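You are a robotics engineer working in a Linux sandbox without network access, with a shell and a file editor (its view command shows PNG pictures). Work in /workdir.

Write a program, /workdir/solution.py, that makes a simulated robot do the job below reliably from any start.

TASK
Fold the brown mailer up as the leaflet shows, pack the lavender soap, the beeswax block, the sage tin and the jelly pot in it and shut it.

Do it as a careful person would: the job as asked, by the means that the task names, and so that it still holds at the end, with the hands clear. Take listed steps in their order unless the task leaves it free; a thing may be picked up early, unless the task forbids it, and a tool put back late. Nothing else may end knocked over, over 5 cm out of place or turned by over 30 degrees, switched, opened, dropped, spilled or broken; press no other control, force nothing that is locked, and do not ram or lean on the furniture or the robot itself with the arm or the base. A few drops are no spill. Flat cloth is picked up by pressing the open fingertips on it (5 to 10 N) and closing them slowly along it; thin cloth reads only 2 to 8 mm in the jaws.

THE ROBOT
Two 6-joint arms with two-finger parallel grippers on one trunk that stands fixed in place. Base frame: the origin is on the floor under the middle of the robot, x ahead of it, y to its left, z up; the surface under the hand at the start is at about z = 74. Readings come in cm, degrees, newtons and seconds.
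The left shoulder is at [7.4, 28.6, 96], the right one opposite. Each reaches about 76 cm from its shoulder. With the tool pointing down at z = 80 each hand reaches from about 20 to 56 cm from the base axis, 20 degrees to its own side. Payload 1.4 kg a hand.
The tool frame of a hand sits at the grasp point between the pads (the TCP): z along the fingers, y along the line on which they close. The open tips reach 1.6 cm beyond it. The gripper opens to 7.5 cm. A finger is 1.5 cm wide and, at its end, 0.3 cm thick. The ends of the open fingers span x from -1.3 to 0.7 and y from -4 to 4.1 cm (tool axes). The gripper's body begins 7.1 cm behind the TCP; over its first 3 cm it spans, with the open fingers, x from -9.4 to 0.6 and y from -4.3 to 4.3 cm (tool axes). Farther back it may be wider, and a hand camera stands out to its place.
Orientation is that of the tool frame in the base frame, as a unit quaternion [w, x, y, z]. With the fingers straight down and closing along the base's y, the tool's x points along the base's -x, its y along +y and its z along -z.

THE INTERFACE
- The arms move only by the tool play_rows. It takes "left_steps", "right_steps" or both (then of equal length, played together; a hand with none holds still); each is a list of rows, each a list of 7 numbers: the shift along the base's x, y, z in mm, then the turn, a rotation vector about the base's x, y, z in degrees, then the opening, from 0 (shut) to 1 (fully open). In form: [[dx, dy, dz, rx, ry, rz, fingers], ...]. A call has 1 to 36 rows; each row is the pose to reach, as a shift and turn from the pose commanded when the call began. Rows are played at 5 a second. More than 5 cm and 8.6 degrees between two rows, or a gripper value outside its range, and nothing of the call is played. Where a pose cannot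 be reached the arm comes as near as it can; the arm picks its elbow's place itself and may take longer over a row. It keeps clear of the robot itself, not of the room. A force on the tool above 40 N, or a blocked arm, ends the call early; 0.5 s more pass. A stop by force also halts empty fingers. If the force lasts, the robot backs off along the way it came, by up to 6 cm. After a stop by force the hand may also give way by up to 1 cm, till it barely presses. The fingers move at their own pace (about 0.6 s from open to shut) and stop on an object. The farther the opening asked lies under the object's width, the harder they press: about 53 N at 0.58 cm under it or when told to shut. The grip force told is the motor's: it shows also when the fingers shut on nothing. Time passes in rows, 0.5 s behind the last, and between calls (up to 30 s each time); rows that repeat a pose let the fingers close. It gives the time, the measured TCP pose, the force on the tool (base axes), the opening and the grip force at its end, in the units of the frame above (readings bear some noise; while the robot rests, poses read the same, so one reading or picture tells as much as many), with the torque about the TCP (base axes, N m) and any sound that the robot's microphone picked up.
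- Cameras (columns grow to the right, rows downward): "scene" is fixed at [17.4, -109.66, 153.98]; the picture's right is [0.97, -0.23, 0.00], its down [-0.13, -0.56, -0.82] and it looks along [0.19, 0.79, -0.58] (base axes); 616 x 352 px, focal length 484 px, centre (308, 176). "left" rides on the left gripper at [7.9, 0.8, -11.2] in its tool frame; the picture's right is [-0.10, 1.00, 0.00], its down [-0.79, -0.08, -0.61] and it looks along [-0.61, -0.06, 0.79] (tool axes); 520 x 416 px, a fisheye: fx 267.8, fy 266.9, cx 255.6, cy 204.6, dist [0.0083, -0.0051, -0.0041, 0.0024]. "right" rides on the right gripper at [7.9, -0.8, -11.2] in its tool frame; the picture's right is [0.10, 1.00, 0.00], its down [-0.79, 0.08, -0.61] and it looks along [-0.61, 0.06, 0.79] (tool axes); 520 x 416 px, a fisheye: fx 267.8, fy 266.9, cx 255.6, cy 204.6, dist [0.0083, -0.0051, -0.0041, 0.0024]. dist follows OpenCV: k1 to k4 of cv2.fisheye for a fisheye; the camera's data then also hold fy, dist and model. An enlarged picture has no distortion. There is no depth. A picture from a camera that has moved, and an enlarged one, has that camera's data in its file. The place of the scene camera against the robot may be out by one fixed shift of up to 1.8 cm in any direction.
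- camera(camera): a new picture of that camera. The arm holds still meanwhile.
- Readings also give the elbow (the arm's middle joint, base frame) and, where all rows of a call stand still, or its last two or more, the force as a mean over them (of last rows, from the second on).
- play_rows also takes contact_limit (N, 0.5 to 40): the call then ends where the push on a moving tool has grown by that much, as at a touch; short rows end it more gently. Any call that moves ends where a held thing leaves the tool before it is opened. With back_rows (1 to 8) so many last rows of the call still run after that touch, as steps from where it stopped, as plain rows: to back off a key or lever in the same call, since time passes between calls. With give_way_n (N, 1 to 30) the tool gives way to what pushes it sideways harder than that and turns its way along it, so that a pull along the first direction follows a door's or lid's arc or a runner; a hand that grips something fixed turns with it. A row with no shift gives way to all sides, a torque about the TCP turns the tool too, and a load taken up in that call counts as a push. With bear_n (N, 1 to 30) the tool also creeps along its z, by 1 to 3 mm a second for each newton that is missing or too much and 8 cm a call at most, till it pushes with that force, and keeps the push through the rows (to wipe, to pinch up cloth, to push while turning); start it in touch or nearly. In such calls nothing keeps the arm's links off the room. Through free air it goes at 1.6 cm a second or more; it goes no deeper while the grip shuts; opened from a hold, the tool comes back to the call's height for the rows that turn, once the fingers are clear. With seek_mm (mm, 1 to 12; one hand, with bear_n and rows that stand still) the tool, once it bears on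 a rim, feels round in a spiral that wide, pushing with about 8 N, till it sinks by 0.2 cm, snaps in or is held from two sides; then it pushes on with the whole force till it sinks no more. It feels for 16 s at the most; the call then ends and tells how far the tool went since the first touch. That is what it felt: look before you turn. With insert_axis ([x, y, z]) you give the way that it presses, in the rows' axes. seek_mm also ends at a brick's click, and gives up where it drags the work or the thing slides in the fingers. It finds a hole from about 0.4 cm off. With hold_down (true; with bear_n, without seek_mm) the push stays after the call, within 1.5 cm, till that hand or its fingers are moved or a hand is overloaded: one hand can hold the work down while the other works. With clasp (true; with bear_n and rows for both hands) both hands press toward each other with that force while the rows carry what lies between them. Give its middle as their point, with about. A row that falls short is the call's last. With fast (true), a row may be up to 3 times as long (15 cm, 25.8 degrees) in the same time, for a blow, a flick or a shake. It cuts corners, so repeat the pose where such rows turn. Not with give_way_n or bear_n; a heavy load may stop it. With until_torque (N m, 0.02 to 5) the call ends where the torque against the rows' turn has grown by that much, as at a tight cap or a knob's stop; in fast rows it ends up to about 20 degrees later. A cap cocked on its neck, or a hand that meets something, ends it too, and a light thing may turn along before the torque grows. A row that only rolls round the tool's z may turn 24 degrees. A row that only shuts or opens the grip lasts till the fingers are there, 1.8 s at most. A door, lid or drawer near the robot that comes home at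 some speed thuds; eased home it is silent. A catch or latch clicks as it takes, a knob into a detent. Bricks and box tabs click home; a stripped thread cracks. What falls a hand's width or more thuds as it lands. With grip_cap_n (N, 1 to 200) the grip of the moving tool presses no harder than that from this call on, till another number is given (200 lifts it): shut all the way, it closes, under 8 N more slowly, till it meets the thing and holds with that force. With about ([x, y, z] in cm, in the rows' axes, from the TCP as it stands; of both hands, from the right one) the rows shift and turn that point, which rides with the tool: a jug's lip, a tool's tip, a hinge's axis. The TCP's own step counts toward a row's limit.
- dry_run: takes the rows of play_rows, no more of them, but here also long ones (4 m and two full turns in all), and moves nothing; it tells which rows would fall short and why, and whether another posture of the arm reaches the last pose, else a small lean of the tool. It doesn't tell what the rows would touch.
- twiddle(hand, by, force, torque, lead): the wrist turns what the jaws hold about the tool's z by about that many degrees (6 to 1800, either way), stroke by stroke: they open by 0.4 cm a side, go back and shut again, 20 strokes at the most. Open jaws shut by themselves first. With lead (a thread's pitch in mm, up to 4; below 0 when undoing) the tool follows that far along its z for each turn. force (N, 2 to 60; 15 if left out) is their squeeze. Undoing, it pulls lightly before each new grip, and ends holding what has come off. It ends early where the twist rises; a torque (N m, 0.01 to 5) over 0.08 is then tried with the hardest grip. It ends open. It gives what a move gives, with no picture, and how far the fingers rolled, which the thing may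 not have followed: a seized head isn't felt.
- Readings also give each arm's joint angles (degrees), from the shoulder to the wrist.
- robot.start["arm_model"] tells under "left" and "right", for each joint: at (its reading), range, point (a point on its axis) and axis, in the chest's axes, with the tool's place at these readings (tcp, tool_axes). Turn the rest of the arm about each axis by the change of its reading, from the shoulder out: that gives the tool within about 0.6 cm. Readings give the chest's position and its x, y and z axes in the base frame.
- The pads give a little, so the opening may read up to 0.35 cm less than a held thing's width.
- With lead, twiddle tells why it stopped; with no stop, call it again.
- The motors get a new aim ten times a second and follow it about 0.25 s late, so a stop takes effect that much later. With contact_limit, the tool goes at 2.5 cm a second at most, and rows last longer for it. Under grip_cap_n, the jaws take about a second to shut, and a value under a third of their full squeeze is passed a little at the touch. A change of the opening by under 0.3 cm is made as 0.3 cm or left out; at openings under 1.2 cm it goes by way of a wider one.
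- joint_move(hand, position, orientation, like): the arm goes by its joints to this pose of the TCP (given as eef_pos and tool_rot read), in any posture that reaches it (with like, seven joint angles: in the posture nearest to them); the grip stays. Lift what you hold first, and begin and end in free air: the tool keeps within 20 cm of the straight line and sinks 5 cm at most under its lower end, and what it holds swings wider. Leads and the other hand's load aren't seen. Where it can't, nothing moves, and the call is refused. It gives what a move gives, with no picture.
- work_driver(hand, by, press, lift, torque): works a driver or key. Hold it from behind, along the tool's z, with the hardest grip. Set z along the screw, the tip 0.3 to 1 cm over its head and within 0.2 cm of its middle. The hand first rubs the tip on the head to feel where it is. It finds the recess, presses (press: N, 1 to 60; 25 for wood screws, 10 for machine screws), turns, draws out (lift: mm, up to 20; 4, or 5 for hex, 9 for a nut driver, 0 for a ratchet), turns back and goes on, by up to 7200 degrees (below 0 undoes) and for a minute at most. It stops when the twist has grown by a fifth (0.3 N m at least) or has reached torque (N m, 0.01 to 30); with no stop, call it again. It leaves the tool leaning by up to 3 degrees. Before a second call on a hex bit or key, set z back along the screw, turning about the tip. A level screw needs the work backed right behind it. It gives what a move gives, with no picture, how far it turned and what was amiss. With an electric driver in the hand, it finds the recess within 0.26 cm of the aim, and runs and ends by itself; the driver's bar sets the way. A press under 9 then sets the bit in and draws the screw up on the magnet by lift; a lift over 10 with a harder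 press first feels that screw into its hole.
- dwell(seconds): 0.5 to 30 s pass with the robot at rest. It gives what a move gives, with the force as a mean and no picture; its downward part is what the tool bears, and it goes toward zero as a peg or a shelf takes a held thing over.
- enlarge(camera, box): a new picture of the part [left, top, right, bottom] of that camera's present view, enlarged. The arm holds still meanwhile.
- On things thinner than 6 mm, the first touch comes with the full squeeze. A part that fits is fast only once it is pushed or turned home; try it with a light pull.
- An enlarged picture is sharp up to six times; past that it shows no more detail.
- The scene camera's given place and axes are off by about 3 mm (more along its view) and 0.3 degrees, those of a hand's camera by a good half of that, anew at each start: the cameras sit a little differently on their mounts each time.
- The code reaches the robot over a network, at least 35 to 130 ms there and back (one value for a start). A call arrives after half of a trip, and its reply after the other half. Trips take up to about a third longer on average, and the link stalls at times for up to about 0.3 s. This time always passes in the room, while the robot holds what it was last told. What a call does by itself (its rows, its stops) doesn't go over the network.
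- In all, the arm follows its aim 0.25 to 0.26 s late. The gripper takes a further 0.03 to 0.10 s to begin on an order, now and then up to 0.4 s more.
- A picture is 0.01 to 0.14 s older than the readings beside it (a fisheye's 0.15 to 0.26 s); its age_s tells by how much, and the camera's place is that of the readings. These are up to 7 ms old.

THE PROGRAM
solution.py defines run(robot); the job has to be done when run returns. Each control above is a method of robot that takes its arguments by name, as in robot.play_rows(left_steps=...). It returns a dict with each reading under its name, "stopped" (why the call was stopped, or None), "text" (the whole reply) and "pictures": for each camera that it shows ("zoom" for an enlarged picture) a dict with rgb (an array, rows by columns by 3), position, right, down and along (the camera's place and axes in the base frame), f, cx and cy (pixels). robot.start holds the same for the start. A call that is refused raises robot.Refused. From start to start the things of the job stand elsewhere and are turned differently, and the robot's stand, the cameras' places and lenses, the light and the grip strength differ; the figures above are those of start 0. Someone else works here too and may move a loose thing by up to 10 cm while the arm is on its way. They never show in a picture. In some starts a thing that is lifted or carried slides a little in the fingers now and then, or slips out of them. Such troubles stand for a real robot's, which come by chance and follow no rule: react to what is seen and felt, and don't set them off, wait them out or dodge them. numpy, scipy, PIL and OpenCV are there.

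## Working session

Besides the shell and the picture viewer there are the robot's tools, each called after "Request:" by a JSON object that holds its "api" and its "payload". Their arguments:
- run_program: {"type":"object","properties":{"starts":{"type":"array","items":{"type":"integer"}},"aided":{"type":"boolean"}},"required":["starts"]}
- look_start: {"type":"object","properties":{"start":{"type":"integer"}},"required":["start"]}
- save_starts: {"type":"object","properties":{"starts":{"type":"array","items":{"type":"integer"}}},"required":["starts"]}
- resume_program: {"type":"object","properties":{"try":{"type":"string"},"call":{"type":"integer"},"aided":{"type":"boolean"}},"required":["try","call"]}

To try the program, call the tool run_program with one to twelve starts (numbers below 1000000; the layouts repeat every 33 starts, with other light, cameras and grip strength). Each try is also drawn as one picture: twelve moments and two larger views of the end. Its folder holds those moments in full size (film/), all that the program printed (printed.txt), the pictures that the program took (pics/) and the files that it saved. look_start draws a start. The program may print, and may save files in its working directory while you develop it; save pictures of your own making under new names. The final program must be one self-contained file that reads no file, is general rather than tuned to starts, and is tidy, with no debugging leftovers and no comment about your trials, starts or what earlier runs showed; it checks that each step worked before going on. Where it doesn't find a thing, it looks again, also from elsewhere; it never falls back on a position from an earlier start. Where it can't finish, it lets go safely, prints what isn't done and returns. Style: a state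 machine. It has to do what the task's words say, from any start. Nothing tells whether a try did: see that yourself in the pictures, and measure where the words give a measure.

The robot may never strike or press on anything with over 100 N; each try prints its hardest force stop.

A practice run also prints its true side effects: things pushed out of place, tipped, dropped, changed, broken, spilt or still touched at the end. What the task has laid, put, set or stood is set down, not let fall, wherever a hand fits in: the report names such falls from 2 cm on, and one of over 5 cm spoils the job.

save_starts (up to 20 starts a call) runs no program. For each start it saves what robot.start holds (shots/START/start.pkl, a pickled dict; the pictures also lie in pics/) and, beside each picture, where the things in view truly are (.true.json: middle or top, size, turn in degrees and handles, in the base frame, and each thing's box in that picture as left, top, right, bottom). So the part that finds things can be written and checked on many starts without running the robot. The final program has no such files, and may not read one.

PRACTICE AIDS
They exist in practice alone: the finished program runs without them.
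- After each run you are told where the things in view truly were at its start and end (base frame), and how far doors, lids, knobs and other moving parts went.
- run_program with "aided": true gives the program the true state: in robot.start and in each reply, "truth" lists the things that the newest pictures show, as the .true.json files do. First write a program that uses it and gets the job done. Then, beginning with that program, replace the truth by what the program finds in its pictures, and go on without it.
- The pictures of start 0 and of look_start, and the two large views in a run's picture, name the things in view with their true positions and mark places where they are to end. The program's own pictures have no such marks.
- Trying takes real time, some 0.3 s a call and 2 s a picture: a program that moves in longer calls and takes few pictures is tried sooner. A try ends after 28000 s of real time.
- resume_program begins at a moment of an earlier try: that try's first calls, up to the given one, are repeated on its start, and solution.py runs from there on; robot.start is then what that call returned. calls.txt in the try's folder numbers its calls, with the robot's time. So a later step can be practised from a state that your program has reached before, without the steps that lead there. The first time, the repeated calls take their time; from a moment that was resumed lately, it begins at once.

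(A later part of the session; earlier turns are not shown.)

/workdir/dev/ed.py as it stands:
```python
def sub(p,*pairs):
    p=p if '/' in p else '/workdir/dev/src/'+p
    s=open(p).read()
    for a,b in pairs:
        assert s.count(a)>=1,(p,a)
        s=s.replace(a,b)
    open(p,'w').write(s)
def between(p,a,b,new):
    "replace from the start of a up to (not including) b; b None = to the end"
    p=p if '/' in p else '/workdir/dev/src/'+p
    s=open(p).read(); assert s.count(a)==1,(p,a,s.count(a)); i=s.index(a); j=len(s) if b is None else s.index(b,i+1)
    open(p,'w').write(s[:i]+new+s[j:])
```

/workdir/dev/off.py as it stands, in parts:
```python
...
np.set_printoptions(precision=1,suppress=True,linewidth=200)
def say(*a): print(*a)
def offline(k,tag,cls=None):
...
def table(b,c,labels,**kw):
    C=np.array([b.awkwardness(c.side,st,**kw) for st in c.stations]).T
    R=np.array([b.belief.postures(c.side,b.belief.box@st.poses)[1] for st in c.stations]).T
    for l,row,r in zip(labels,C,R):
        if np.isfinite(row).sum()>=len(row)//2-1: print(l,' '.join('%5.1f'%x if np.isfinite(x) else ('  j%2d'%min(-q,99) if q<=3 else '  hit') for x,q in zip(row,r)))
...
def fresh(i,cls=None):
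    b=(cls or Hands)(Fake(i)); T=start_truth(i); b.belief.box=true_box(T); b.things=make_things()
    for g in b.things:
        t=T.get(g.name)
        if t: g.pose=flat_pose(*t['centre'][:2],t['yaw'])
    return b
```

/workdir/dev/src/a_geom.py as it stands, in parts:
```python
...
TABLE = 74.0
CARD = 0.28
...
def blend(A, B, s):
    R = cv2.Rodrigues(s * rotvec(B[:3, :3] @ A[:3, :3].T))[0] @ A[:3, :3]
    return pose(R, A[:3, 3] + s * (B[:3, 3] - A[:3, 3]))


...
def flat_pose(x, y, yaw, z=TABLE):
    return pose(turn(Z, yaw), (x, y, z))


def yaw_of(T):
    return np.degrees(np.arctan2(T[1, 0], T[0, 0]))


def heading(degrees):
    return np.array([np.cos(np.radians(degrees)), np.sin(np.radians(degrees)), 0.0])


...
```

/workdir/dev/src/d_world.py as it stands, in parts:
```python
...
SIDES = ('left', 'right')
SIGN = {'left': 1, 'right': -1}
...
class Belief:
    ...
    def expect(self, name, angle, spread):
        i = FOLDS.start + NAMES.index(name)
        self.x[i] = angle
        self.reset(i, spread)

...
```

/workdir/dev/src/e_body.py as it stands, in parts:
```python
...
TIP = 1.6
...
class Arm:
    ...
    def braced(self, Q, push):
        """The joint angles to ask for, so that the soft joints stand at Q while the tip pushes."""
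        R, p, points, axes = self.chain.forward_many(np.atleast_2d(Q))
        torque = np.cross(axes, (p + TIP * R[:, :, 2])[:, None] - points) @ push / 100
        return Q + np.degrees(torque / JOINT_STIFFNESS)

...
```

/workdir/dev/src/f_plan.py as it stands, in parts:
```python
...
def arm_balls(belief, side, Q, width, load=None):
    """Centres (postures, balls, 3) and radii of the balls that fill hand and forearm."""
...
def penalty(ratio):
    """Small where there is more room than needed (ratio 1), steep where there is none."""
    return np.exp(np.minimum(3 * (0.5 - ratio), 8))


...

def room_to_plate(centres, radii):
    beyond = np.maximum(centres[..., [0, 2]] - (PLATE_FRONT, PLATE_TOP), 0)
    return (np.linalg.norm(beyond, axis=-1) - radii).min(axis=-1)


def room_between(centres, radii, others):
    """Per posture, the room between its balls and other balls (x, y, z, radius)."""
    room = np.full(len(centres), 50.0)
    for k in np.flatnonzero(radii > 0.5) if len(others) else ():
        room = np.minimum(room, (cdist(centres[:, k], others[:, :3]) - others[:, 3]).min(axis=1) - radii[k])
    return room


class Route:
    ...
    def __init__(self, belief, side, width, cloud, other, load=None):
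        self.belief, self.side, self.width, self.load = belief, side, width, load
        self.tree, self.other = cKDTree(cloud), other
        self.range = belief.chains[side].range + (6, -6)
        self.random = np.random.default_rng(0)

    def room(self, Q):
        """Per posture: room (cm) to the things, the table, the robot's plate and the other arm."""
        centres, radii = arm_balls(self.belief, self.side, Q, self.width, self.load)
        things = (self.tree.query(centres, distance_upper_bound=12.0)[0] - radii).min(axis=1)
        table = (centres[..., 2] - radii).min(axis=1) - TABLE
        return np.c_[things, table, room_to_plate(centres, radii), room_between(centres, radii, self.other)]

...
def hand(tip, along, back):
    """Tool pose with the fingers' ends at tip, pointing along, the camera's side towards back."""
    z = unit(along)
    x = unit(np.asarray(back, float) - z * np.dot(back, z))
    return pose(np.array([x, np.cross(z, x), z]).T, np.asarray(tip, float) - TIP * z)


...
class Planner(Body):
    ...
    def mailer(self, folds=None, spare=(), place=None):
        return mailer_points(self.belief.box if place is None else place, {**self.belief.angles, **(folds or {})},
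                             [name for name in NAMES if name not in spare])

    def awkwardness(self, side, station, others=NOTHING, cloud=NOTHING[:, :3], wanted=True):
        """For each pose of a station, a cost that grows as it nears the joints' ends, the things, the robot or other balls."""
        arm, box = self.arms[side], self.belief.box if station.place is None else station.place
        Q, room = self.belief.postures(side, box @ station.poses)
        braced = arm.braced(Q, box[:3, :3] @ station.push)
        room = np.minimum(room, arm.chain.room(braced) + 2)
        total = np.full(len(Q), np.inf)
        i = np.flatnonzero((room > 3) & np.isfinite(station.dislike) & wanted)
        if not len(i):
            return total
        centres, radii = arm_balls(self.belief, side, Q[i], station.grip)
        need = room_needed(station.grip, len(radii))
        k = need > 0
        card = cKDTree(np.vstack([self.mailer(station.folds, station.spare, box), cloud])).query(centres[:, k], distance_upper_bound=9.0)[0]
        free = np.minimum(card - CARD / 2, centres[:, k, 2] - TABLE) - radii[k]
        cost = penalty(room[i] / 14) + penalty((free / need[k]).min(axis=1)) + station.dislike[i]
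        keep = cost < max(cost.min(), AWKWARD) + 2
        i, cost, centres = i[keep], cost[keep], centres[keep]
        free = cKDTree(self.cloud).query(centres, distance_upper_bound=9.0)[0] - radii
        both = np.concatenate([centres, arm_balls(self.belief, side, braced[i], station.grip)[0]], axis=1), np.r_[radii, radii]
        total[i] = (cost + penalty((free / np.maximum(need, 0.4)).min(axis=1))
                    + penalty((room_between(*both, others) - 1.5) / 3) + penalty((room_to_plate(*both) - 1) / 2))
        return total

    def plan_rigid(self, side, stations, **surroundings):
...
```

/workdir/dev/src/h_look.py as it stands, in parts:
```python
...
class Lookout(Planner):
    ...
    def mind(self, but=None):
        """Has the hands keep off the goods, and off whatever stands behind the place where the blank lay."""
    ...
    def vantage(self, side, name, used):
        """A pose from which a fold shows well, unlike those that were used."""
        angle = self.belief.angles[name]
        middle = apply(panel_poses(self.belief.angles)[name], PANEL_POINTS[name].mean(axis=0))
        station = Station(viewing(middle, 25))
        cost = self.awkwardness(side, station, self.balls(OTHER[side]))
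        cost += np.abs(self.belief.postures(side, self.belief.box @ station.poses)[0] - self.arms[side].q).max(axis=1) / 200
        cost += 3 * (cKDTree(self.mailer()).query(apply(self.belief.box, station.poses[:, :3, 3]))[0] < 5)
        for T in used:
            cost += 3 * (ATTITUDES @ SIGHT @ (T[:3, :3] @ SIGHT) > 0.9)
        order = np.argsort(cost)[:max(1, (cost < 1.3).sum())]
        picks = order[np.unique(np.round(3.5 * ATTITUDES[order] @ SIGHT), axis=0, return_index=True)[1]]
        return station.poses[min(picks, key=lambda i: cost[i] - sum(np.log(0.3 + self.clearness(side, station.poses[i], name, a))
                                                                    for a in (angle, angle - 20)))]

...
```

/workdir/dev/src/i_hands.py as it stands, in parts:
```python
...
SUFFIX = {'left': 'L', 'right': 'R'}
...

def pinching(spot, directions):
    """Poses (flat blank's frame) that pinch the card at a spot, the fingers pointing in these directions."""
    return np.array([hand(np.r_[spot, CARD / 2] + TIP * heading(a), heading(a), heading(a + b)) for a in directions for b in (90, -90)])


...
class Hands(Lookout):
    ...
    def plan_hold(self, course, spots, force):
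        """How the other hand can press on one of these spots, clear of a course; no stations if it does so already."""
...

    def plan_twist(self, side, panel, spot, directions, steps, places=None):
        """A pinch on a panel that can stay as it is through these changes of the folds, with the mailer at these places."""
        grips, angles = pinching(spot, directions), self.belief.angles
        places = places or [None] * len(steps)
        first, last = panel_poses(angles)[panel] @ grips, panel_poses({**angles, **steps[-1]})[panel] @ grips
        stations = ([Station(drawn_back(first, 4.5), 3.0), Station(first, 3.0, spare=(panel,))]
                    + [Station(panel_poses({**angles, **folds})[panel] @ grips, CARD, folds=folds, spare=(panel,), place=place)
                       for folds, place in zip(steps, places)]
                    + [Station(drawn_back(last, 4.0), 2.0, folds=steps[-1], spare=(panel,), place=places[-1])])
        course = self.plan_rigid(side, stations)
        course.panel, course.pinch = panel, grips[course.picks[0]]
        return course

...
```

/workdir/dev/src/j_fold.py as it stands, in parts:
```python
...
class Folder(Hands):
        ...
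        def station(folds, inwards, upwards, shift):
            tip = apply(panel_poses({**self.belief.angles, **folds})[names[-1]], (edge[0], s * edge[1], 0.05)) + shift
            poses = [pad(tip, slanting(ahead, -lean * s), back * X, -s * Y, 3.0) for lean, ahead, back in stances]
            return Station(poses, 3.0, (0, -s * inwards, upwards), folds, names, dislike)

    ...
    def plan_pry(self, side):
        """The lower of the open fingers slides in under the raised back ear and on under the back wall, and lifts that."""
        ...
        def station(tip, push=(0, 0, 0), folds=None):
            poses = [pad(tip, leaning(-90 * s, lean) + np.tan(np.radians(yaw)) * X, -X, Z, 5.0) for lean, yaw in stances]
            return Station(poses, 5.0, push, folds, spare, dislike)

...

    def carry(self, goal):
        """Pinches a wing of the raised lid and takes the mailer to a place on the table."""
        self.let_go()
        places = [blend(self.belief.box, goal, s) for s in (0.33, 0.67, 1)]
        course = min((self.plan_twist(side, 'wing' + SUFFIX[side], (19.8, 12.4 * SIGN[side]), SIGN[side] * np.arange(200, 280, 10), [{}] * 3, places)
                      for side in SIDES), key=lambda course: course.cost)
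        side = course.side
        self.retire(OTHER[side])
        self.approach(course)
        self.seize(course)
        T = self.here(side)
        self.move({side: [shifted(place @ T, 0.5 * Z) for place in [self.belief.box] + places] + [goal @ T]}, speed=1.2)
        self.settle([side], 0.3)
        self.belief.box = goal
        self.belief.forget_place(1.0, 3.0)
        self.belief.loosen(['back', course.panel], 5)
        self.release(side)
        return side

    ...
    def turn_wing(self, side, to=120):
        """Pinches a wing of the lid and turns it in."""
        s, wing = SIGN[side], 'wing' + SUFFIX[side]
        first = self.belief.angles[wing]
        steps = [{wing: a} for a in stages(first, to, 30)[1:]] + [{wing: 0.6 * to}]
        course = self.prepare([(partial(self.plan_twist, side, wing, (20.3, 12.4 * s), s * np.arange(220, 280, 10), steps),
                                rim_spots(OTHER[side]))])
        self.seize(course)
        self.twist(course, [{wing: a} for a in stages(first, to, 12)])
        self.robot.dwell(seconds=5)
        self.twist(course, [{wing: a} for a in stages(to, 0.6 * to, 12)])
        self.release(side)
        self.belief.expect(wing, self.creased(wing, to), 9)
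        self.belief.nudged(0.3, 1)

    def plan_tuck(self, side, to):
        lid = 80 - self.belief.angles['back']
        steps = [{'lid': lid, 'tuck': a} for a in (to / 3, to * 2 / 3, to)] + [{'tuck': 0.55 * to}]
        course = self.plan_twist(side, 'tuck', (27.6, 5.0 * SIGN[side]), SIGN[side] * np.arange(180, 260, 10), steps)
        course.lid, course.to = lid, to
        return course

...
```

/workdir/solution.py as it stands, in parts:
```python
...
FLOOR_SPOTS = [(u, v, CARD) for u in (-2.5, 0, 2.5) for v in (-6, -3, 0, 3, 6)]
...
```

```bash
cat /tmp/a.txt /tmp/b.txt; top -bn1 | head -12; env | grep -i thread
```

```text
   plan plan_flick<<module> l 0.0 0s (0 -10 c180) (0 -10 c180) [ 8.9 14.6  1.8]
   plan plan_hold<both<<module r 0.1 18s (0 0 c140) (0 0 c140) [ 0.  -3.   0.3]
   plan plan_pry<<module> l 0.1 0s (31 -64 c-166) (31 -64 c-166) [11.  16.9  5.2]
   plan plan_hold<both<<module r 0.3 2s (10 -17 c78) (10 -17 c78) [  8.7 -13.1   0.5]
   plan plan_hold<both<<module r 0.2 41s (0 0 c140) (0 0 c140) [ 2.5 -3.   0.3]
   plan plan_push<<module> l 0.5 0s (-20 -57 c164) (-20 -62 c167) [17.3 17.5  1.5]
   plan plan_hold<both<<module r 0.2 12s (10 0 c-80) (10 0 c-80) [ 0.3 -0.1  0.3]
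   plan plan_push<<module> l 0.4 0s (-20 -62 c167) (-20 -62 c167) [16.4 17.5  4.9]
   plan plan_hold<both<<module r 0.2 1s (0 20 c79) (0 20 c79) [ -3.  -13.9   0.5]
   plan plan_flick<<module> r 0.2 0s (8 10 c178) (8 10 c178) [  8.9 -14.6   1.8]
   plan plan_hold<both<<module l 0.3 8s (5 -8 c-159) (5 -8 c-159) [0.2 2.8 0.3]
   plan plan_pry<<module> r 0.6 0s (38 59 c160) (38 59 c160) [ 11.  -16.8   5.2]
   plan plan_hold<both<<module l 0.1 2s (-5 -8 c39) (-5 -8 c39) [ 8.1 10.5  0.4]
   plan plan_hold<both<<module l 0.3 18s (5 -8 c-159) (5 -8 c-159) [2.7 2.8 0.3]
   plan plan_push<<module> r 0.7 0s (50 57 c151) (29 57 c165) [ 16.4 -17.5   1.4]
   plan plan_hold<both<<module l 0.3 7s (10 -17 c98) (10 -17 c98) [0.4 2.5 0.5]
   plan plan_push<<module> r 0.6 0s (50 57 c160) (29 57 c172) [ 16.  -17.8   5.1]
   plan plan_hold<both<<module l 0.5 1s (-5 -29 c-144) (-5 -29 c-144) [-1.3 14.   0.6]
   plan plan_twist<<genexpr><< l inf 0s (-25 -21 c-81) (-25 -21 c-81) [13.1 13.4 15. ]
   plan plan_twist<<genexpr><< r inf 0s (-25 21 c-98) (-25 21 c-98) [ 13.1 -13.4  15. ]
 0 (40 -10   18) | l 0.0/0.1 a0 0.1/0.3 0.1/0.2 0.5/0.2 0.4/0.2 | r 0.2/0.3 a1 0.6/0.1 0.6/0.3 0.7/0.3 0.6/0.5 | carry 9.9 9.9
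   plan plan_flick<<module> l 0.2 0s (8 -10 c-178) (8 -10 c-178) [ 8.9 14.6  1.8]
   plan plan_hold<both<<module r 0.1 8s (0 0 c140) (0 0 c140) [ 0.  -3.   0.3]
   plan plan_pry<<module> l 0.1 0s (31 -64 c-166) (31 -64 c-166) [11.  16.9  5.2]
   plan plan_hold<both<<module r 0.1 2s (5 8 c-59) (5 8 c-59) [  8.5 -12.    0.4]
   plan plan_hold<both<<module r 0.3 19s (5 8 c140) (5 8 c140) [2.6 0.3 0.3]
   plan plan_push<<module> l 0.6 0s (40 -57 c-159) (20 -62 c-171) [16.8 17.7  1.5]
   plan plan_hold<both<<module r 0.2 8s (5 8 c-59) (5 8 c-59) [0.  0.5 0.4]
   plan plan_push<<module> l 0.6 0s (40 -57 c-166) (10 -57 c178) [16.3 17.8  5.2]
   plan plan_hold<both<<module r 0.3 1s (-10 17 c119) (-10 17 c119) [ -1.3 -14.    0.5]
   plan plan_flick<<module> r 0.2 0s (8 10 c178) (8 10 c178) [  8.9 -14.6   1.8]
   plan plan_hold<both<<module l 0.1 12s (0 0 c-140) (0 0 c-140) [0.  3.  0.3]
   plan plan_pry<<module> r 0.1 0s (31 64 c166) (31 64 c166) [ 11.  -16.9   5.2]
   plan plan_hold<both<<module l 0.4 2s (17 -10 c78) (17 -10 c78) [ 8.7 11.9  0.4]
   plan plan_hold<both<<module l 0.2 30s (0 0 c-140) (0 0 c-140) [2.5 3.  0.3]
   plan plan_push<<module> r 0.6 0s (10 57 c-178) (-20 62 c-167) [ 17.  -17.7   1.5]
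   plan plan_hold<both<<module l 0.3 10s (10 0 c60) (10 0 c60) [0.5 3.2 0.4]
   plan plan_push<<module> r 0.5 0s (10 62 c-179) (-20 57 c-164) [ 16.4 -17.6   5. ]
   plan plan_hold<both<<module l 0.2 1s (-10 -17 c-98) (-10 -17 c-98) [-1.4 14.   0.5]
   plan plan_twist<<genexpr><< l inf 0s (-25 -21 c-81) (-25 -21 c-81) [13.1 13.4 15. ]
   plan plan_twist<<genexpr><< r inf 0s (-25 21 c-98) (-25 21 c-98) [ 13.1 -13.4  15. ]
 1 (43   7   -6) | l 0.2/0.1 a1 0.1/0.1 0.1/0.3 0.6/0.2 0.6/0.3 | r 0.2/0.1 a1 0.1/0.4 0.1/0.2 0.6/0.3 0.5/0.2 | carry 9.9 9.9
   plan plan_flick<<module> l 0.2 0s (0 -10 c180) (0 -10 c180) [ 8.9 14.6  1.8]
   plan plan_hold<both<<module r 0.1 12s (0 0 c140) (0 0 c140) [ 0.  -3.   0.3]
   plan plan_pry<<module> l 0.1 0s (31 -64 c-166) (31 -64 c-166) [11.  16.9  5.2]
   plan plan_hold<both<<module r 0.4 2s (23 20 c-76) (23 20 c-76) [  8.6 -11.9   0.6]
   plan plan_hold<both<<module r 0.2 30s (0 0 c140) (0 0 c140) [ 2.5 -3.   0.3]
   plan plan_push<<module> l 0.6 0s (10 -57 c178) (-20 -62 c167) [17.  17.7  1.5]
   plan plan_hold<both<<module r 0.2 11s (10 0 c-60) (10 0 c-60) [0.5 2.8 0.4]
   plan plan_push<<module> l 0.5 0s (0 -62 c-175) (-20 -57 c177) [16.3 17.7  4.8]
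   plan plan_hold<both<<module r 0.2 1s (-10 17 c98) (-10 17 c98) [ -1.4 -14.    0.5]
   plan plan_flick<<module> r 0.2 0s (8 10 c178) (8 10 c178) [  8.9 -14.6   1.8]
   plan plan_hold<both<<module l 0.2 7s (5 -8 c-140) (5 -8 c-140) [0.1 2.7 0.3]
   plan plan_pry<<module> r 0.3 0s (42 64 c160) (42 64 c160) [ 11.  -16.9   5.2]
   plan plan_hold<both<<module l 0.1 2s (5 -8 c59) (5 -8 c59) [ 8.5 12.   0.4]
   plan plan_hold<both<<module l 0.3 18s (5 -8 c-140) (5 -8 c-140) [2.6 2.7 0.3]
   plan plan_push<<module> r 0.7 0s (50 57 c151) (29 62 c166) [ 16.4 -17.5   1.4]
   plan plan_hold<both<<module l 0.2 7s (5 -8 c59) (5 -8 c59) [0.  2.5 0.4]
   plan plan_push<<module> r 0.6 0s (50 62 c159) (10 57 c-178) [ 16.3 -17.9   5.2]
   plan plan_hold<both<<module l 0.3 1s (-10 -17 c-120) (-10 -17 c-120) [-1.3 14.   0.5]
   plan plan_twist<<genexpr><< l inf 0s (-25 -21 c-81) (-25 -21 c-81) [13.1 13.4 15. ]
   plan plan_twist<<genexpr><< r inf 0s (-25 21 c-98) (-25 21 c-98) [ 13.1 -13.4  15. ]
 2 (44  -8    9) | l 0.2/0.1 a0 0.1/0.4 0.1/0.2 0.6/0.2 0.5/0.2 | r 0.2/0.2 a1 0.3/0.1 0.3/0.3 0.7/0.2 0.6/0.3 | carry 9.9 9.9
   plan plan_flick<<module> l 0.0 0s (0 -10 c180) (0 -10 c180) [ 8.9 14.6  1.8]
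   plan plan_hold<both<<module r 0.2 11s (0 0 c160) (0 0 c160) [ 0.  -3.   0.3]
   plan plan_pry<<module> l 0.4 0s (42 -64 c-160) (42 -64 c-160) [11.  16.9  5.2]
   plan plan_hold<both<<module r 0.0 3s (0 0 c-19) (0 0 c-19) [  8.5 -12.5   0.3]
   plan plan_hold<both<<module r 0.2 27s (0 0 c-19) (0 0 c-19) [ 2.5 -3.   0.3]
   plan plan_push<<module> l 0.7 0s (50 -57 c-151) (29 -57 c-165) [16.4 17.5  1.4]
   plan plan_hold<both<<module r 0.2 8s (0 0 c-80) (0 0 c-80) [ 0.  -3.   0.3]
   plan plan_push<<module> l 0.6 0s (50 -57 c-146) (29 -57 c-159) [16.2 18.   5. ]
   plan plan_hold<both<<module r 0.7 1s (-23 20 c140) (-23 20 c140) [ -3.4 -14.2   0.6]
   plan plan_flick<<module> r 0.0 0s (0 10 c180) (0 10 c180) [  8.9 -14.6   1.8]
   plan plan_hold<both<<module l 0.1 16s (0 0 c-140) (0 0 c-140) [0.  3.  0.3]
   plan plan_pry<<module> r 0.4 0s (17 64 c172) (17 64 c172) [ 11.  -16.9   5.2]
   plan plan_hold<both<<module l 0.4 2s (17 10 c-78) (17 10 c-78) [ 8.7 11.6  0.4]
   plan plan_hold<both<<module l 0.2 36s (0 0 c-140) (0 0 c-140) [2.5 3.  0.3]
   plan plan_push<<module> r 0.5 0s (-20 57 c-164) (-20 62 c-167) [ 17.3 -17.5   1.5]
   plan plan_hold<both<<module l 0.4 9s (20 0 c99) (20 0 c99) [0.3 2.8 0.4]
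   plan plan_push<<module> r 3.1 0s (-20 57 c-177) (-20 57 c-177) [ 16.2 -17.6   4.8]
   plan plan_twist<<genexpr><< l inf 0s (-25 -21 c-81) (-25 -21 c-81) [13.1 13.4 15. ]
   plan plan_twist<<genexpr><< r inf 0s (-25 21 c-98) (-25 21 c-98) [ 13.1 -13.4  15. ]
 3 (34   5  -28) | l 0.0/0.2 a0 0.4/0.0 0.4/0.2 0.7/0.2 0.6/0.7 | r 0.0/0.1 a0 0.4/0.4 0.4/0.2 0.5/0.4    -    | carry 9.9 9.9
   plan plan_flick<<module> l 0.2 0s (8 -10 c-178) (8 -10 c-178) [ 8.9 14.6  1.8]
   plan plan_hold<both<<module r 0.2 12s (5 8 c159) (5 8 c159) [ 0.2 -2.8  0.3]
   plan plan_pry<<module> l 0.8 0s (51 -64 c-153) (51 -64 c-153) [11.  16.9  5.2]
   plan plan_hold<both<<module r 0.1 3s (5 8 c-59) (5 8 c-59) [  8.5 -12.    0.4]
   plan plan_hold<both<<module r 0.3 28s (0 0 c-19) (0 0 c-19) [ 2.5 -3.   0.3]
   plan plan_push<<module> l 0.8 0s (50 -57 c-151) (29 -57 c-165) [16.4 17.5  1.4]
   plan plan_hold<both<<module r 0.2 9s (0 0 c-80) (0 0 c-80) [ 0.  -3.   0.3]
   plan plan_push<<module> l 0.6 0s (50 -57 c-160) (29 -57 c-172) [16.  17.8  5.1]
   plan plan_hold<both<<module r 0.6 1s (-16 26 c142) (-16 26 c142) [ -1.2 -14.    0.6]
   plan plan_flick<<module> r 0.0 0s (0 10 c180) (0 10 c180) [  8.9 -14.6   1.8]
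   plan plan_hold<both<<module l 0.1 13s (0 0 c-140) (0 0 c-140) [0.  3.  0.3]
   plan plan_pry<<module> r 0.3 0s (17 64 c172) (17 64 c172) [ 11.  -16.9   5.2]
   plan plan_hold<both<<module l 0.4 2s (17 10 c-78) (17 10 c-78) [ 8.7 11.6  0.4]
   plan plan_hold<both<<module l 0.2 34s (0 0 c-140) (0 0 c-140) [2.5 3.  0.3]
   plan plan_push<<module> r 0.5 0s (-20 57 c-164) (-20 62 c-167) [ 17.3 -17.5   1.5]
   plan plan_hold<both<<module l 0.3 9s (17 -10 c78) (17 -10 c78) [0.2 2.4 0.4]
   plan plan_push<<module> r 0.4 0s (-20 57 c-177) (-20 57 c-177) [ 16.2 -17.6   4.8]
   plan plan_hold<both<<module l 0.2 1s (0 -20 c-79) (0 -20 c-79) [-3.  13.9  0.5]
   plan plan_twist<<genexpr><< l inf 0s (-25 -21 c-81) (-25 -21 c-81) [13.1 13.4 15. ]
   plan plan_twist<<genexpr><< r inf 0s (-25 21 c-98) (-25 21 c-98) [ 13.1 -13.4  15. ]
 4 (36   3  -29) | l 0.2/0.2 a1 0.8/0.1 0.8/0.3 0.8/0.2 0.6/0.6 | r 0.0/0.1 a0 0.3/0.4 0.3/0.2 0.5/0.3 0.4/0.2 | carry 9.9 9.9
   plan plan_flick<<module> l 0.2 0s (8 -10 c-178) (8 -10 c-178) [ 8.9 14.6  1.8]
   plan plan_hold<both<<module r 0.1 14s (0 0 c140) (0 0 c140) [ 0.  -3.   0.3]
   plan plan_pry<<module> l 0.1 0s (31 -64 c-166) (31 -64 c-166) [11.  16.9  5.2]
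   plan plan_hold<both<<module r 0.1 2s (5 8 c-59) (5 8 c-59) [  8.5 -12.    0.4]
   plan plan_hold<both<<module r 0.2 35s (0 0 c140) (0 0 c140) [ 2.5 -3.   0.3]
   plan plan_push<<module> l 0.6 0s (29 -57 c-172) (0 -62 c175) [16.4 17.6  1.3]
   plan plan_hold<both<<module r 0.2 12s (10 0 c-60) (10 0 c-60) [ 0.5 -0.2  0.4]
   plan plan_push<<module> l 0.5 0s (29 -62 c-171) (0 -57 c173) [16.3 17.7  5.1]
   plan plan_hold<both<<module r 0.2 1s (-10 17 c98) (-10 17 c98) [ -1.4 -14.    0.5]
   plan plan_flick<<module> r 0.0 0s (0 10 c180) (0 10 c180) [  8.9 -14.6   1.8]
   plan plan_hold<both<<module l 0.2 8s (5 -8 c-140) (5 -8 c-140) [0.1 2.7 0.3]
   plan plan_pry<<module> r 0.1 0s (31 64 c166) (31 64 c166) [ 11.  -16.9   5.2]
   plan plan_hold<both<<module l 0.1 2s (5 -8 c59) (5 -8 c59) [ 8.5 12.   0.4]
   plan plan_hold<both<<module l 0.3 21s (5 -8 c-140) (5 -8 c-140) [2.6 2.7 0.3]
   plan plan_push<<module> r 0.6 0s (29 57 c172) (0 62 c-175) [ 16.4 -17.6   1.3]
   plan plan_hold<both<<module l 0.2 8s (10 0 c60) (10 0 c60) [0.5 3.2 0.4]
   plan plan_push<<module> r 0.5 0s (29 62 c171) (0 57 c-173) [ 16.3 -17.7   5.1]
   plan plan_hold<both<<module l 0.2 1s (-10 -17 c-98) (-10 -17 c-98) [-1.4 14.   0.5]
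   plan plan_twist<<genexpr><< l inf 0s (-25 -21 c-81) (-25 -21 c-81) [13.1 13.4 15. ]
   plan plan_twist<<genexpr><< r inf 0s (-25 21 c-98) (-25 21 c-98) [ 13.1 -13.4  15. ]
17 (43  -4   -2) | l 0.2/0.1 a1 0.1/0.1 0.1/0.2 0.6/0.2 0.5/0.2 | r 0.0/0.2 a0 0.1/0.1 0.1/0.3 0.6/0.2 0.5/0.2 | carry 9.9 9.9
   plan plan_flick<<module> l 0.7 0s (16 -10 c-177) (16 -10 c-177) [ 8.9 14.6  1.8]
   plan plan_hold<both<<module r 0.2 12s (5 8 c159) (5 8 c159) [ 0.2 -2.8  0.3]
   plan plan_pry<<module> l 1.5 0s (55 -59 c-147) (55 -59 c-147) [11.  16.8  5.2]
   plan plan_hold<both<<module r 0.1 3s (5 8 c-59) (5 8 c-59) [  8.5 -12.    0.4]
   plan plan_hold<both<<module r 0.3 29s (5 8 c159) (5 8 c159) [ 2.7 -2.8  0.3]
   plan plan_push<<module> l inf 0s (-20 -57 c164) (40 -57 c-166) [17.3 17.5  1.5]
   plan plan_push<<module> l inf 0s (-20 -57 c164) (29 -57 c-159) [16.4 17.5  5. ]
   plan plan_flick<<module> r 0.0 0s (0 10 c180) (0 10 c180) [  8.9 -14.6   1.8]
   plan plan_hold<both<<module l 0.1 11s (0 0 c-140) (0 0 c-140) [0.  3.  0.3]
   plan plan_pry<<module> r 0.3 0s (17 64 c172) (17 64 c172) [ 11.  -16.9   5.2]
   plan plan_hold<both<<module l 0.4 2s (17 10 c-78) (17 10 c-78) [ 8.7 11.6  0.4]
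   plan plan_hold<both<<module l 0.2 29s (5 -8 c-120) (5 -8 c-120) [ 2.5 -0.5  0.4]
   plan plan_push<<module> r 0.5 0s (-20 57 c-164) (-20 62 c-167) [ 17.3 -17.5   1.5]
   plan plan_hold<both<<module l 0.3 8s (17 -10 c78) (17 -10 c78) [ 0.2 -0.6  0.4]
   plan plan_push<<module> r 0.4 0s (-20 57 c-177) (-20 57 c-177) [ 16.2 -17.6   4.8]
   plan plan_hold<both<<module l 0.2 1s (0 -20 c-79) (0 -20 c-79) [-3.  13.9  0.5]
   plan plan_twist<<genexpr><< l inf 0s (-25 -21 c-81) (-25 -21 c-81) [13.1 13.4 15. ]
   plan plan_twist<<genexpr><< r inf 0s (-25 21 c-98) (-25 21 c-98) [ 13.1 -13.4  15. ]
18 (38  -2  -35) | l 0.7/0.2 a2 1.5/0.1 1.5/0.3    -       -    | r 0.0/0.1 a0 0.3/0.4 0.3/0.2 0.5/0.3 0.4/0.2 | carry 9.9 9.9
   plan plan_flick<<module> l 0.0 0s (0 -10 c180) (0 -10 c180) [ 8.9 14.6  1.8]
   plan plan_hold<both<<module r 0.1 11s (0 0 c140) (0 0 c140) [ 0.  -3.   0.3]
   plan plan_pry<<module> l 0.1 0s (31 -64 c-166) (31 -64 c-166) [11.  16.9  5.2]
   plan plan_hold<both<<module r 0.4 2s (23 20 c-76) (23 20 c-76) [  8.6 -11.9   0.6]
   plan plan_hold<both<<module r 0.2 27s (0 0 c140) (0 0 c140) [ 2.5 -3.   0.3]
   plan plan_push<<module> l 0.6 0s (-10 -57 c169) (-20 -62 c167) [17.3 17.5  1.5]
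   plan plan_hold<both<<module r 0.2 11s (10 0 c-60) (10 0 c-60) [0.5 2.8 0.4]
   plan plan_push<<module> l 0.4 0s (-10 -62 c171) (-20 -57 c164) [16.4 17.5  5. ]
   plan plan_hold<both<<module r 0.2 1s (-10 17 c98) (-10 17 c98) [ -1.4 -14.    0.5]
   plan plan_flick<<module> r 0.2 0s (8 10 c178) (8 10 c178) [  8.9 -14.6   1.8]
   plan plan_hold<both<<module l 0.2 11s (5 -8 c-140) (5 -8 c-140) [0.1 2.7 0.3]
   plan plan_pry<<module> r 0.1 0s (31 64 c166) (31 64 c166) [ 11.  -16.9   5.2]
   plan plan_hold<both<<module l 0.1 2s (5 -8 c59) (5 -8 c59) [ 8.5 12.   0.4]
   plan plan_hold<both<<module l 0.3 27s (0 0 c-140) (0 0 c-140) [2.5 3.  0.3]
   plan plan_push<<module> r 0.6 0s (40 57 c159) (20 62 c171) [ 16.8 -17.7   1.5]
   plan plan_hold<both<<module l 0.2 10s (5 -8 c59) (5 -8 c59) [0.  2.5 0.4]
   plan plan_push<<module> r 0.6 0s (40 57 c153) (10 57 c169) [ 16.2 -17.9   5. ]
   plan plan_hold<both<<module l 0.3 1s (-17 -10 c-118) (-17 -10 c-118) [-1.5 14.2  0.5]
   plan plan_twist<<genexpr><< l inf 0s (-25 -21 c-81) (-25 -21 c-81) [13.1 13.4 15. ]
   plan plan_twist<<genexpr><< r inf 0s (-25 21 c-98) (-25 21 c-98) [ 13.1 -13.4  15. ]
19 (41  -0   12) | l 0.0/0.1 a0 0.1/0.4 0.1/0.2 0.6/0.2 0.4/0.2 | r 0.2/0.2 a1 0.1/0.1 0.1/0.3 0.6/0.2 0.6/0.3 | carry 9.9 9.9
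   plan plan_flick<<module> l 0.0 0s (0 -10 c180) (0 -10 c180) [ 8.9 14.6  1.8]
   plan plan_hold<both<<module r 0.1 13s (0 0 c140) (0 0 c140) [ 0.  -3.   0.3]
   plan plan_pry<<module> l 0.1 0s (31 -64 c-166) (31 -64 c-166) [11.  16.9  5.2]
   plan plan_hold<both<<module r 0.4 2s (23 20 c-76) (23 20 c-76) [  8.6 -11.9   0.6]
   plan plan_hold<both<<module r 0.2 33s (0 0 c140) (0 0 c140) [ 2.5 -3.   0.3]
   plan plan_push<<module> l 0.5 0s (-10 -57 c169) (-20 -62 c167) [17.3 17.5  1.5]
   plan plan_hold<both<<module r 0.2 12s (10 0 c-60) (10 0 c-60) [0.5 2.8 0.4]
   plan plan_push<<module> l 0.4 0s (-20 -62 c167) (-20 -57 c164) [16.4 17.5  4.9]
   plan plan_hold<both<<module r 0.2 1s (-10 17 c98) (-10 17 c98) [ -1.4 -14.    0.5]
   plan plan_flick<<module> r 0.0 0s (0 10 c180) (0 10 c180) [  8.9 -14.6   1.8]
   plan plan_hold<both<<module l 0.2 11s (5 -8 c-140) (5 -8 c-140) [0.1 2.7 0.3]
   plan plan_pry<<module> r 0.1 0s (31 64 c166) (31 64 c166) [ 11.  -16.9   5.2]
   plan plan_hold<both<<module l 0.1 2s (5 -8 c59) (5 -8 c59) [ 8.5 12.   0.4]
   plan plan_hold<both<<module l 0.3 26s (5 -8 c-140) (5 -8 c-140) [2.6 2.7 0.3]
   plan plan_push<<module> r 0.6 0s (29 57 c172) (10 62 c-179) [ 16.4 -17.6   1.3]
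   plan plan_hold<both<<module l 0.2 9s (5 -8 c59) (5 -8 c59) [0.  2.5 0.4]
   plan plan_push<<module> r 0.6 0s (29 57 c172) (10 57 c-178) [ 16.3 -17.8   5.1]
   plan plan_hold<both<<module l 0.3 1s (-10 -17 c-120) (-10 -17 c-120) [-1.3 14.   0.5]
   plan plan_twist<<genexpr><< l inf 0s (-25 -21 c-81) (-25 -21 c-81) [13.1 13.4 15. ]
   plan plan_twist<<genexpr><< r inf 0s (-25 21 c-98) (-25 21 c-98) [ 13.1 -13.4  15. ]
20 (38  -4   10) | l 0.0/0.1 a0 0.1/0.4 0.1/0.2 0.5/0.2 0.4/0.2 | r 0.0/0.2 a0 0.1/0.1 0.1/0.3 0.6/0.2 0.6/0.3 | carry 9.9 9.9
   plan plan_flick<<module> l inf 0s (0 -10 c180) (0 -10 c180) [ 8.9 14.6  1.8]
   plan plan_pry<<module> l inf 0s (17 -64 c-172) (17 -64 c-172) [11.  16.9  5.2]
   plan plan_flick<<module> r 0.0 0s (0 10 c180) (0 10 c180) [  8.9 -14.6   1.8]
   plan plan_hold<both<<module l 0.3 4s (17 -10 c-120) (17 -10 c-120) [0.2 2.9 0.4]
   plan plan_pry<<module> r 0.1 0s (31 64 c166) (31 64 c166) [ 11.  -16.9   5.2]
   plan plan_hold<both<<module l 0.7 1s (29 -31 c73) (29 -31 c73) [ 8.6 12.   0.7]
   plan plan_hold<both<<module l 0.5 9s (17 -10 c59) (17 -10 c59) [2.7 2.9 0.4]
   plan plan_push<<module> r 0.6 0s (0 57 c-173) (-20 62 c-167) [ 17.3 -17.6   1.5]
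   plan plan_hold<both<<module l 0.3 5s (17 -10 c59) (17 -10 c59) [ 0.2 -0.1  0.4]
   plan plan_push<<module> r 0.4 0s (0 62 c-175) (-20 57 c-164) [ 16.4 -17.6   5. ]
   plan plan_hold<both<<module l 0.3 0s (0 -20 c-79) (0 -20 c-79) [-3.  13.9  0.5]
   plan plan_twist<<genexpr><< l inf 0s (-25 -21 c-81) (-25 -21 c-81) [13.1 13.4 15. ]
   plan plan_twist<<genexpr><< r inf 0s (-25 21 c-98) (-25 21 c-98) [ 13.1 -13.4  15. ]
21 (46 -15  -27) | l    -    a0    -       -    | r 0.0/0.3 a0 0.1/0.7 0.1/0.5 0.6/0.3 0.4/0.3 | carry 9.9 9.9
   plan plan_flick<<module> l 0.2 0s (8 -10 c-178) (8 -10 c-178) [ 8.9 14.6  1.8]
   plan plan_hold<both<<module r 0.1 10s (0 0 c140) (0 0 c140) [ 0.  -3.   0.3]
   plan plan_pry<<module> l 0.3 0s (42 -64 c-160) (42 -64 c-160) [11.  16.9  5.2]
   plan plan_hold<both<<module r 0.1 2s (5 8 c-59) (5 8 c-59) [  8.5 -12.    0.4]
   plan plan_hold<both<<module r 0.2 25s (0 0 c140) (0 0 c140) [ 2.5 -3.   0.3]
   plan plan_push<<module> l 0.6 0s (50 -57 c-151) (20 -62 c-171) [16.4 17.5  1.4]
   plan plan_hold<both<<module r 0.2 9s (0 0 c-80) (0 0 c-80) [ 0.  -3.   0.3]
   plan plan_push<<module> l 0.6 0s (50 -62 c-153) (10 -57 c-175) [16.2 17.9  5. ]
   plan plan_hold<both<<module r 0.4 1s (-10 17 c119) (-10 17 c119) [ -1.3 -14.    0.5]
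   plan plan_flick<<module> r 0.0 0s (0 10 c180) (0 10 c180) [  8.9 -14.6   1.8]
   plan plan_hold<both<<module l 0.1 13s (0 0 c-140) (0 0 c-140) [0.  3.  0.3]
   plan plan_pry<<module> r 0.1 0s (31 64 c166) (31 64 c166) [ 11.  -16.9   5.2]
   plan plan_hold<both<<module l 0.4 2s (17 -10 c78) (17 -10 c78) [ 8.7 11.9  0.4]
   plan plan_hold<both<<module l 0.2 31s (0 0 c-140) (0 0 c-140) [2.5 3.  0.3]
   plan plan_push<<module> r 0.5 0s (-20 57 c-164) (-20 57 c-164) [ 17.3 -17.5   1.5]
   plan plan_hold<both<<module l 0.3 10s (17 -10 c78) (17 -10 c78) [ 0.2 -0.6  0.4]
   plan plan_push<<module> r 0.4 0s (-20 57 c-164) (-20 57 c-164) [ 16.4 -17.5   5. ]
   plan plan_hold<both<<module l 0.2 1s (-10 -17 c-98) (-10 -17 c-98) [-1.4 14.   0.5]
   plan plan_twist<<genexpr><< l inf 0s (-25 -21 c-81) (-25 -21 c-81) [13.1 13.4 15. ]
   plan plan_twist<<genexpr><< r inf 0s (-25 21 c-98) (-25 21 c-98) [ 13.1 -13.4  15. ]
22 (40   4  -15) | l 0.2/0.1 a1 0.3/0.1 0.3/0.2 0.6/0.2 0.6/0.4 | r 0.0/0.1 a0 0.1/0.4 0.1/0.2 0.5/0.3 0.4/0.2 | carry 9.9 9.9
top - 08:34:13 up  1:31,  0 users,  load average: 2.30, 1.86, 1.08
Tasks: 86 total, 3 running, 83 sleep, 0 d-sleep, 0 stopped, 0 zombie
%Cpu(s): 95.1 us,  0.0 sy,  0.0 ni,  0.0 id,  0.0 wa,  0.0 hi,  0.0 si,  4.9 st 
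MiB Mem :   3984.7 total,   3519.8 free,    482.4 used,    202.6 buff/cache     
MiB Swap:      0.0 total,      0.0 free,      0.0 used.   3502.4 avail Mem 

  PID USER      PR  NI    VIRT    RES    SHR S  %CPU  %MEM     TIME+ COMMAND
 3265 agent     20   0  520204 132688  47316 R  99.1   3.3   9:50.49 python3.13
 3264 agent     20   0  534248 148528  47300 R  94.2   3.6   9:50.80 python3.13
    1 root      10 -10   65392  13164   9976 S   0.0   0.3   0:14.49 process_a+
    2 root      20   0       0      0      0 S   0.0   0.0   0:00.00 kthreadd
    3 root      20   0       0      0      0 S   0.0   0.0   0:00.00 pool_work+
```

```bash
kill -- -$(cat /tmp/bash_jobs.1000/65633037c330/pid); cd /workdir/dev && python3 - <<'E'
from ed import *
sub('f_plan.py',("""        both = np.concatenate([centres, arm_balls(self.belief, side, braced[i], station.grip)[0]], axis=1), np.r_[radii, radii]
        total[i] = (cost + penalty((free / np.maximum(need, 0.4)).min(axis=1))
                    + penalty((room_between(*both, others) - 1.5) / 3) + penalty((room_to_plate(*both) - 1) / 2))
        return total
""","""        cost += penalty((free / np.maximum(need, 0.4)).min(axis=1))
        centres, radii = np.concatenate([centres, arm_balls(self.belief, side, braced[i], station.grip)[0]], axis=1), np.r_[radii, radii]
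        cost += penalty((room_to_plate(centres, radii) - 1) / 2)
        for part in np.array_split(np.argsort(cost), 1 + len(i) * len(others) // 200000):
            if cost[part[0]] < total.min():
                total[i[part]] = cost[part] + penalty((room_between(centres[part], radii, others) - 1.5) / 3)
        return total
"""),
("""    room = np.full(len(centres), 50.0)
    for k in np.flatnonzero(radii > 0.5) if len(others) else ():
        room = np.minimum(room, (cdist(centres[:, k], others[:, :3]) - others[:, 3]).min(axis=1) - radii[k])
    return room
""","""    room, k = np.full(len(centres), 9.0), radii > 0.5
    for radius in np.unique(others[:, 3]):
        away = cKDTree(others[others[:, 3] == radius, :3]).query(centres[:, k], distance_upper_bound=radius + 12)[0]
        room = np.minimum(room, (away - radii[k]).min(axis=1) - radius)
    return room
"""))
sub('/workdir/dev/off.py',("def say(*a): print(*a)","VERBOSE=[False]\ndef say(*a):\n    if VERBOSE[0]: print(*a)"))
E
cat > t.py <<'E'
from off import *
b=fresh(15,Folder)
for g in b.things: g.pose=None
b.far_end=b.mailer()[:,0].max(); b.mind()
t=time.time(); c=b.plan_pry('left'); h=b.plan_hold(c,FLOOR_SPOTS,28); print(time.time()-t,h.cost)
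for back in (65,75):
    b.belief.expect('back',back,1); places=[flat_pose(x,0,0) for x in (38,41,43)]; D=np.arange(200,280,10)
    c=b.plan_twist('left','wingL',(19.8,12.4),D,[{}]*3,places); print(back)
    table(b,c,[(a,k) for a in D.tolist() for k in (90,-90)])
E
python3 t.py | head -30
```

```text
12.636784076690674 0.2386505565049558
65
(230, 90)   1.9   0.1   1.0   hit   hit   hit
(240, 90)   0.9   0.0   0.3   hit   hit   hit
(250, 90)   0.7   0.1   0.1   0.5   hit   hit
(250, -90)   j 0   0.1   0.4   hit   hit   j-2
(260, 90)   2.0   0.9   0.9   0.9   0.9   hit
(260, -90)   j 5   1.0   1.0   0.9   hit   j 2
75
(200, 90)   0.9   0.2   0.6   hit   hit   hit
(210, 90)   0.3   0.1   0.2   0.8   hit   hit
(210, -90)   1.0   0.6   4.9   hit   hit   hit
(220, 90)   0.1   0.0   0.1   0.2   0.9   hit
(220, -90)   0.3   0.1   0.6   2.1   hit   hit
(230, 90)   0.1   0.0   0.0   0.1   0.3   hit
(230, -90)   0.2   0.0   0.1   0.4   hit   hit
(240, 90)   0.0   0.0   0.0   0.0   0.1   1.5
(240, -90)   0.1   0.0   0.0   0.1   0.4   hit
(250, 90)   0.1   0.1   0.1   0.1   0.1   1.3
(250, -90)   0.1   0.1   0.1   0.1   0.1   hit
(260, 90)   0.4   0.8   0.8   0.8   0.8   hit
(260, -90)   0.8   0.9   0.9   0.9   0.9   hit
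```

```bash
cd /workdir/dev && cat > t.py <<'E'
from off import *
import cProfile,pstats
b=fresh(15,Folder)
for g in b.things: g.pose=None
b.far_end=b.mailer()[:,0].max(); b.mind()
c=b.plan_pry('left')
K=cKDTree
class cKDTree(K):
    def query(s,x,**k):
        t=time.time(); r=K.query(s,x,**k); d=time.time()-t
        if d>.1: print(s.n,x.shape,k,round(d,2))
        return r
t=time.time(); h=b.plan_hold(c,FLOOR_SPOTS,28); print(time.time()-t,h.cost)
E
python3 t.py | head -30
```

```text
12.633363962173462 0.2386505565049558
```

```bash
cd /workdir/dev && cat > t.py <<'E'
from off import *
import cProfile,pstats
b=fresh(15,Folder)
for g in b.things: g.pose=None
b.far_end=b.mailer()[:,0].max(); b.mind()
c=b.plan_pry('left')
import lib
K=cKDTree
class T(K):
    def query(s,x,**k):
        t=time.time(); r=K.query(s,x,**k); d=time.time()-t
        if d>.1: print(s.n,x.shape,k,round(d,2))
        return r
lib.cKDTree=T
t=time.time(); h=b.plan_hold(c,FLOOR_SPOTS,28); print(time.time()-t,h.cost)
E
python3 t.py | head -30
```

```text
19839 (8103, 69, 3) {'distance_upper_bound': 9.0} 11.54
19839 (233, 69, 3) {'distance_upper_bound': 9.0} 0.45
12.600054264068604 0.2386505565049558
```

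```bash
cd /workdir/dev && python3 - <<'E'
from ed import *
sub('f_plan.py',("""def room_to_plate(""","""def tree_of(points):
    return cKDTree(points, leafsize=32, balanced_tree=False, compact_nodes=False)


def room_to(tree, centres, radii, enough=4.0):
    \"\"\"Per posture and ball, the room to a tree's nearest point, up to what is enough.\"\"\"
    room, bounds = np.zeros(centres.shape[:2]), np.ceil(radii + enough)
    for bound in np.unique(bounds):
        room[:, bounds == bound] = tree.query(centres[:, bounds == bound], distance_upper_bound=bound)[0]
    return np.minimum(room - radii, enough)


def room_to_plate("""),
("""        away = cKDTree(others[others[:, 3] == radius, :3]).query(centres[:, k], distance_upper_bound=radius + 12)[0]
        room = np.minimum(room, (away - radii[k]).min(axis=1) - radius)
""","""        room = np.minimum(room, room_to(tree_of(others[others[:, 3] == radius, :3]), centres[:, k], radii[k] + radius, 8.0).min(axis=1))
"""),("np.full(len(centres), 9.0)","np.full(len(centres), 8.0)"),
("cKDTree(cloud), other","tree_of(cloud), other"),
("(self.tree.query(centres, distance_upper_bound=12.0)[0] - radii).min(axis=1)","room_to(self.tree, centres, radii, 3.0).min(axis=1)"),
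("""        card = cKDTree(np.vstack([self.mailer(station.folds, station.spare, box), cloud])).query(centres[:, k], distance_upper_bound=9.0)[0]
        free = np.minimum(card - CARD / 2, centres[:, k, 2] - TABLE) - radii[k]
""","""        card = tree_of(np.vstack([self.mailer(station.folds, station.spare, box), cloud]))
        free = np.minimum(room_to(card, centres[:, k], radii[k] + CARD / 2, 2 * need[k]), centres[:, k, 2] - TABLE - radii[k])
"""),
("free = cKDTree(self.cloud).query(centres, distance_upper_bound=9.0)[0] - radii","free = room_to(tree_of(self.cloud), centres, radii)"))
sub('h_look.py',("cKDTree(self.mailer())","tree_of(self.mailer())"))
sub('i_hands.py',("""def pinching(spot, directions):
    \"\"\"Poses (flat blank's frame) that pinch the card at a spot, the fingers pointing in these directions.\"\"\"
    return np.array([hand(np.r_[spot, CARD / 2] + TIP * heading(a), heading(a), heading(a + b)) for a in directions for b in (90, -90)])
""","""def pinching(spots, directions):
    \"\"\"Poses (flat blank's frame) that pinch the card at these spots, the fingers pointing in these directions.\"\"\"
    return np.array([hand(np.r_[spot, CARD / 2] + TIP * heading(a), heading(a), heading(a + b))
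                     for spot in spots for a in directions for b in (90, -90)])
"""),("panel, spot, directions, steps, places=None","panel, spots, directions, steps, places=None"),("pinching(spot, directions), self","pinching(spots, directions), self"))
sub('j_fold.py',("wing, (20.3, 12.4 * s),","wing, [(20.3, 12.4 * s)],"),("'tuck', (27.6, 5.0 * SIGN[side]),","'tuck', [(27.6, 5.0 * SIGN[side])],"),
("""    def carry(self, goal):""","""    def plan_haul(self, side, places):
        s = SIGN[side]
        return self.plan_twist(side, 'wing' + SUFFIX[side], [(19.8, 12.4 * s), (17.8, 12.2 * s), (15.8, 11.3 * s)], s * np.arange(200, 290, 7),
                               [{}] * len(places), places)

    def haul(self, goal):"""),
("""min((self.plan_twist(side, 'wing' + SUFFIX[side], (19.8, 12.4 * SIGN[side]), SIGN[side] * np.arange(200, 280, 10), [{}] * 3, places)
                      for side in SIDES), key=lambda course: course.cost)""","min((self.plan_haul(side, places) for side in SIDES), key=lambda course: course.cost)"))
E
python3 t.py | head; cat > o5.py <<'E'
from off import *
import sys
for i in range(33):
    b=fresh(i,Folder); B=b.belief.box
    for g in b.things: g.pose=None
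    b.far_end=b.mailer()[:,0].max(); b.mind(); out='%2d (%.0f %3.0f %4.0f)'%(i,B[0,3],B[1,3],yaw_of(B))
    for back in (62,70,78):
        b.belief.expect('back',back,1); places = [blend(B, flat_pose(41,0,0), s) for s in (0.33, 0.67, 1)]
        out+=' | '+' '.join('%.1f'%min(9.9,b.plan_haul(side, places).cost) for side in SIDES)
    print(out,flush=True,end='\n' if i%2 else '    ')
E
time python3 o5.py | head -40
```

```text
19839 (8103, 14, 3) {'distance_upper_bound': np.float64(3.0)} 0.14
19839 (8103, 34, 3) {'distance_upper_bound': np.float64(4.0)} 0.59
1.751451015472412 0.24544701900856775
 0 (40 -10   18) | 9.9 9.9 | 0.8 9.9 | 0.0 9.9     1 (43   7   -6) | 9.9 9.9 | 9.9 0.8 | 9.9 0.0
 2 (44  -8    9) | 9.9 9.9 | 0.8 9.9 | 0.0 9.9     3 (34   5  -28) | 9.9 9.9 | 9.9 0.8 | 9.9 0.1
 4 (36   3  -29) | 9.9 9.9 | 9.9 0.8 | 9.9 0.0     5 (44  -1  -28) | 9.9 9.9 | 9.9 0.8 | 9.9 0.0
 6 (40  -5   -3) | 9.9 9.9 | 0.3 0.8 | 0.0 0.1     7 (37  -0    5) | 9.9 9.9 | 0.3 0.8 | 0.0 0.1
 8 (45  -6  -22) | 9.9 9.9 | 9.9 0.8 | 9.9 0.0     9 (39   8    6) | 9.9 9.9 | 0.5 0.3 | 0.1 0.0
10 (35   4  -28) | 9.9 9.9 | 9.9 0.8 | 9.9 0.0    11 (44   6   35) | 9.9 9.9 | 0.8 9.9 | 0.0 9.9
12 (28  -1   26) | 9.9 9.9 | 0.8 9.9 | 0.1 1.2    13 (36  -9  -17) | 9.9 9.9 | 9.9 0.2 | 0.6 0.0
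14 (44   2    9) | 9.9 9.9 | 0.3 9.9 | 0.0 9.9    15 (34   0    1) | 9.9 9.9 | 0.2 0.2 | 0.0 0.0
16 (46 -11   32) | 9.9 9.9 | 0.8 9.9 | 0.0 9.9    17 (43  -4   -2) | 9.9 9.9 | 0.4 9.9 | 0.1 0.2
18 (38  -2  -35) | 9.9 9.9 | 9.9 0.8 | 9.9 0.0    19 (41  -0   12) | 9.9 9.9 | 0.8 9.9 | 0.0 9.9
20 (38  -4   10) | 9.9 9.9 | 0.8 9.9 | 0.0 9.9    21 (46 -15  -27) | 9.9 9.9 | 9.9 0.2 | 9.9 0.0
22 (40   4  -15) | 9.9 9.9 | 9.9 0.8 | 9.9 0.0    23 (35 -15  -22) | 9.9 9.9 | 9.9 0.2 | 9.9 0.1
24 (32  -7  -16) | 9.9 9.9 | 1.0 0.2 | 0.1 0.0    25 (36  16 -115) | 9.9 9.9 | 9.9 9.9 | 9.9 9.9
26 (43   4  -28) | 9.9 9.9 | 9.9 0.8 | 9.9 0.0    27 (32   1  -11) | 9.9 9.9 | 1.5 0.8 | 0.1 0.0
28 (32   1  -16) | 9.9 9.9 | 9.9 0.8 | 0.5 0.0    29 (28   7   11) | 9.9 9.9 | 0.4 0.3 | 0.1 0.0
30 (34   5   -9) | 9.9 9.9 | 9.9 0.8 | 0.2 0.0    31 (39   7  -19) | 9.9 9.9 | 9.9 0.8 | 9.9 0.0
32 (42  -8   14) | 9.9 9.9 | 0.8 9.9 | 0.0 9.9    
real	0m6.451s
user	0m6.548s
sys	0m0.088s
```

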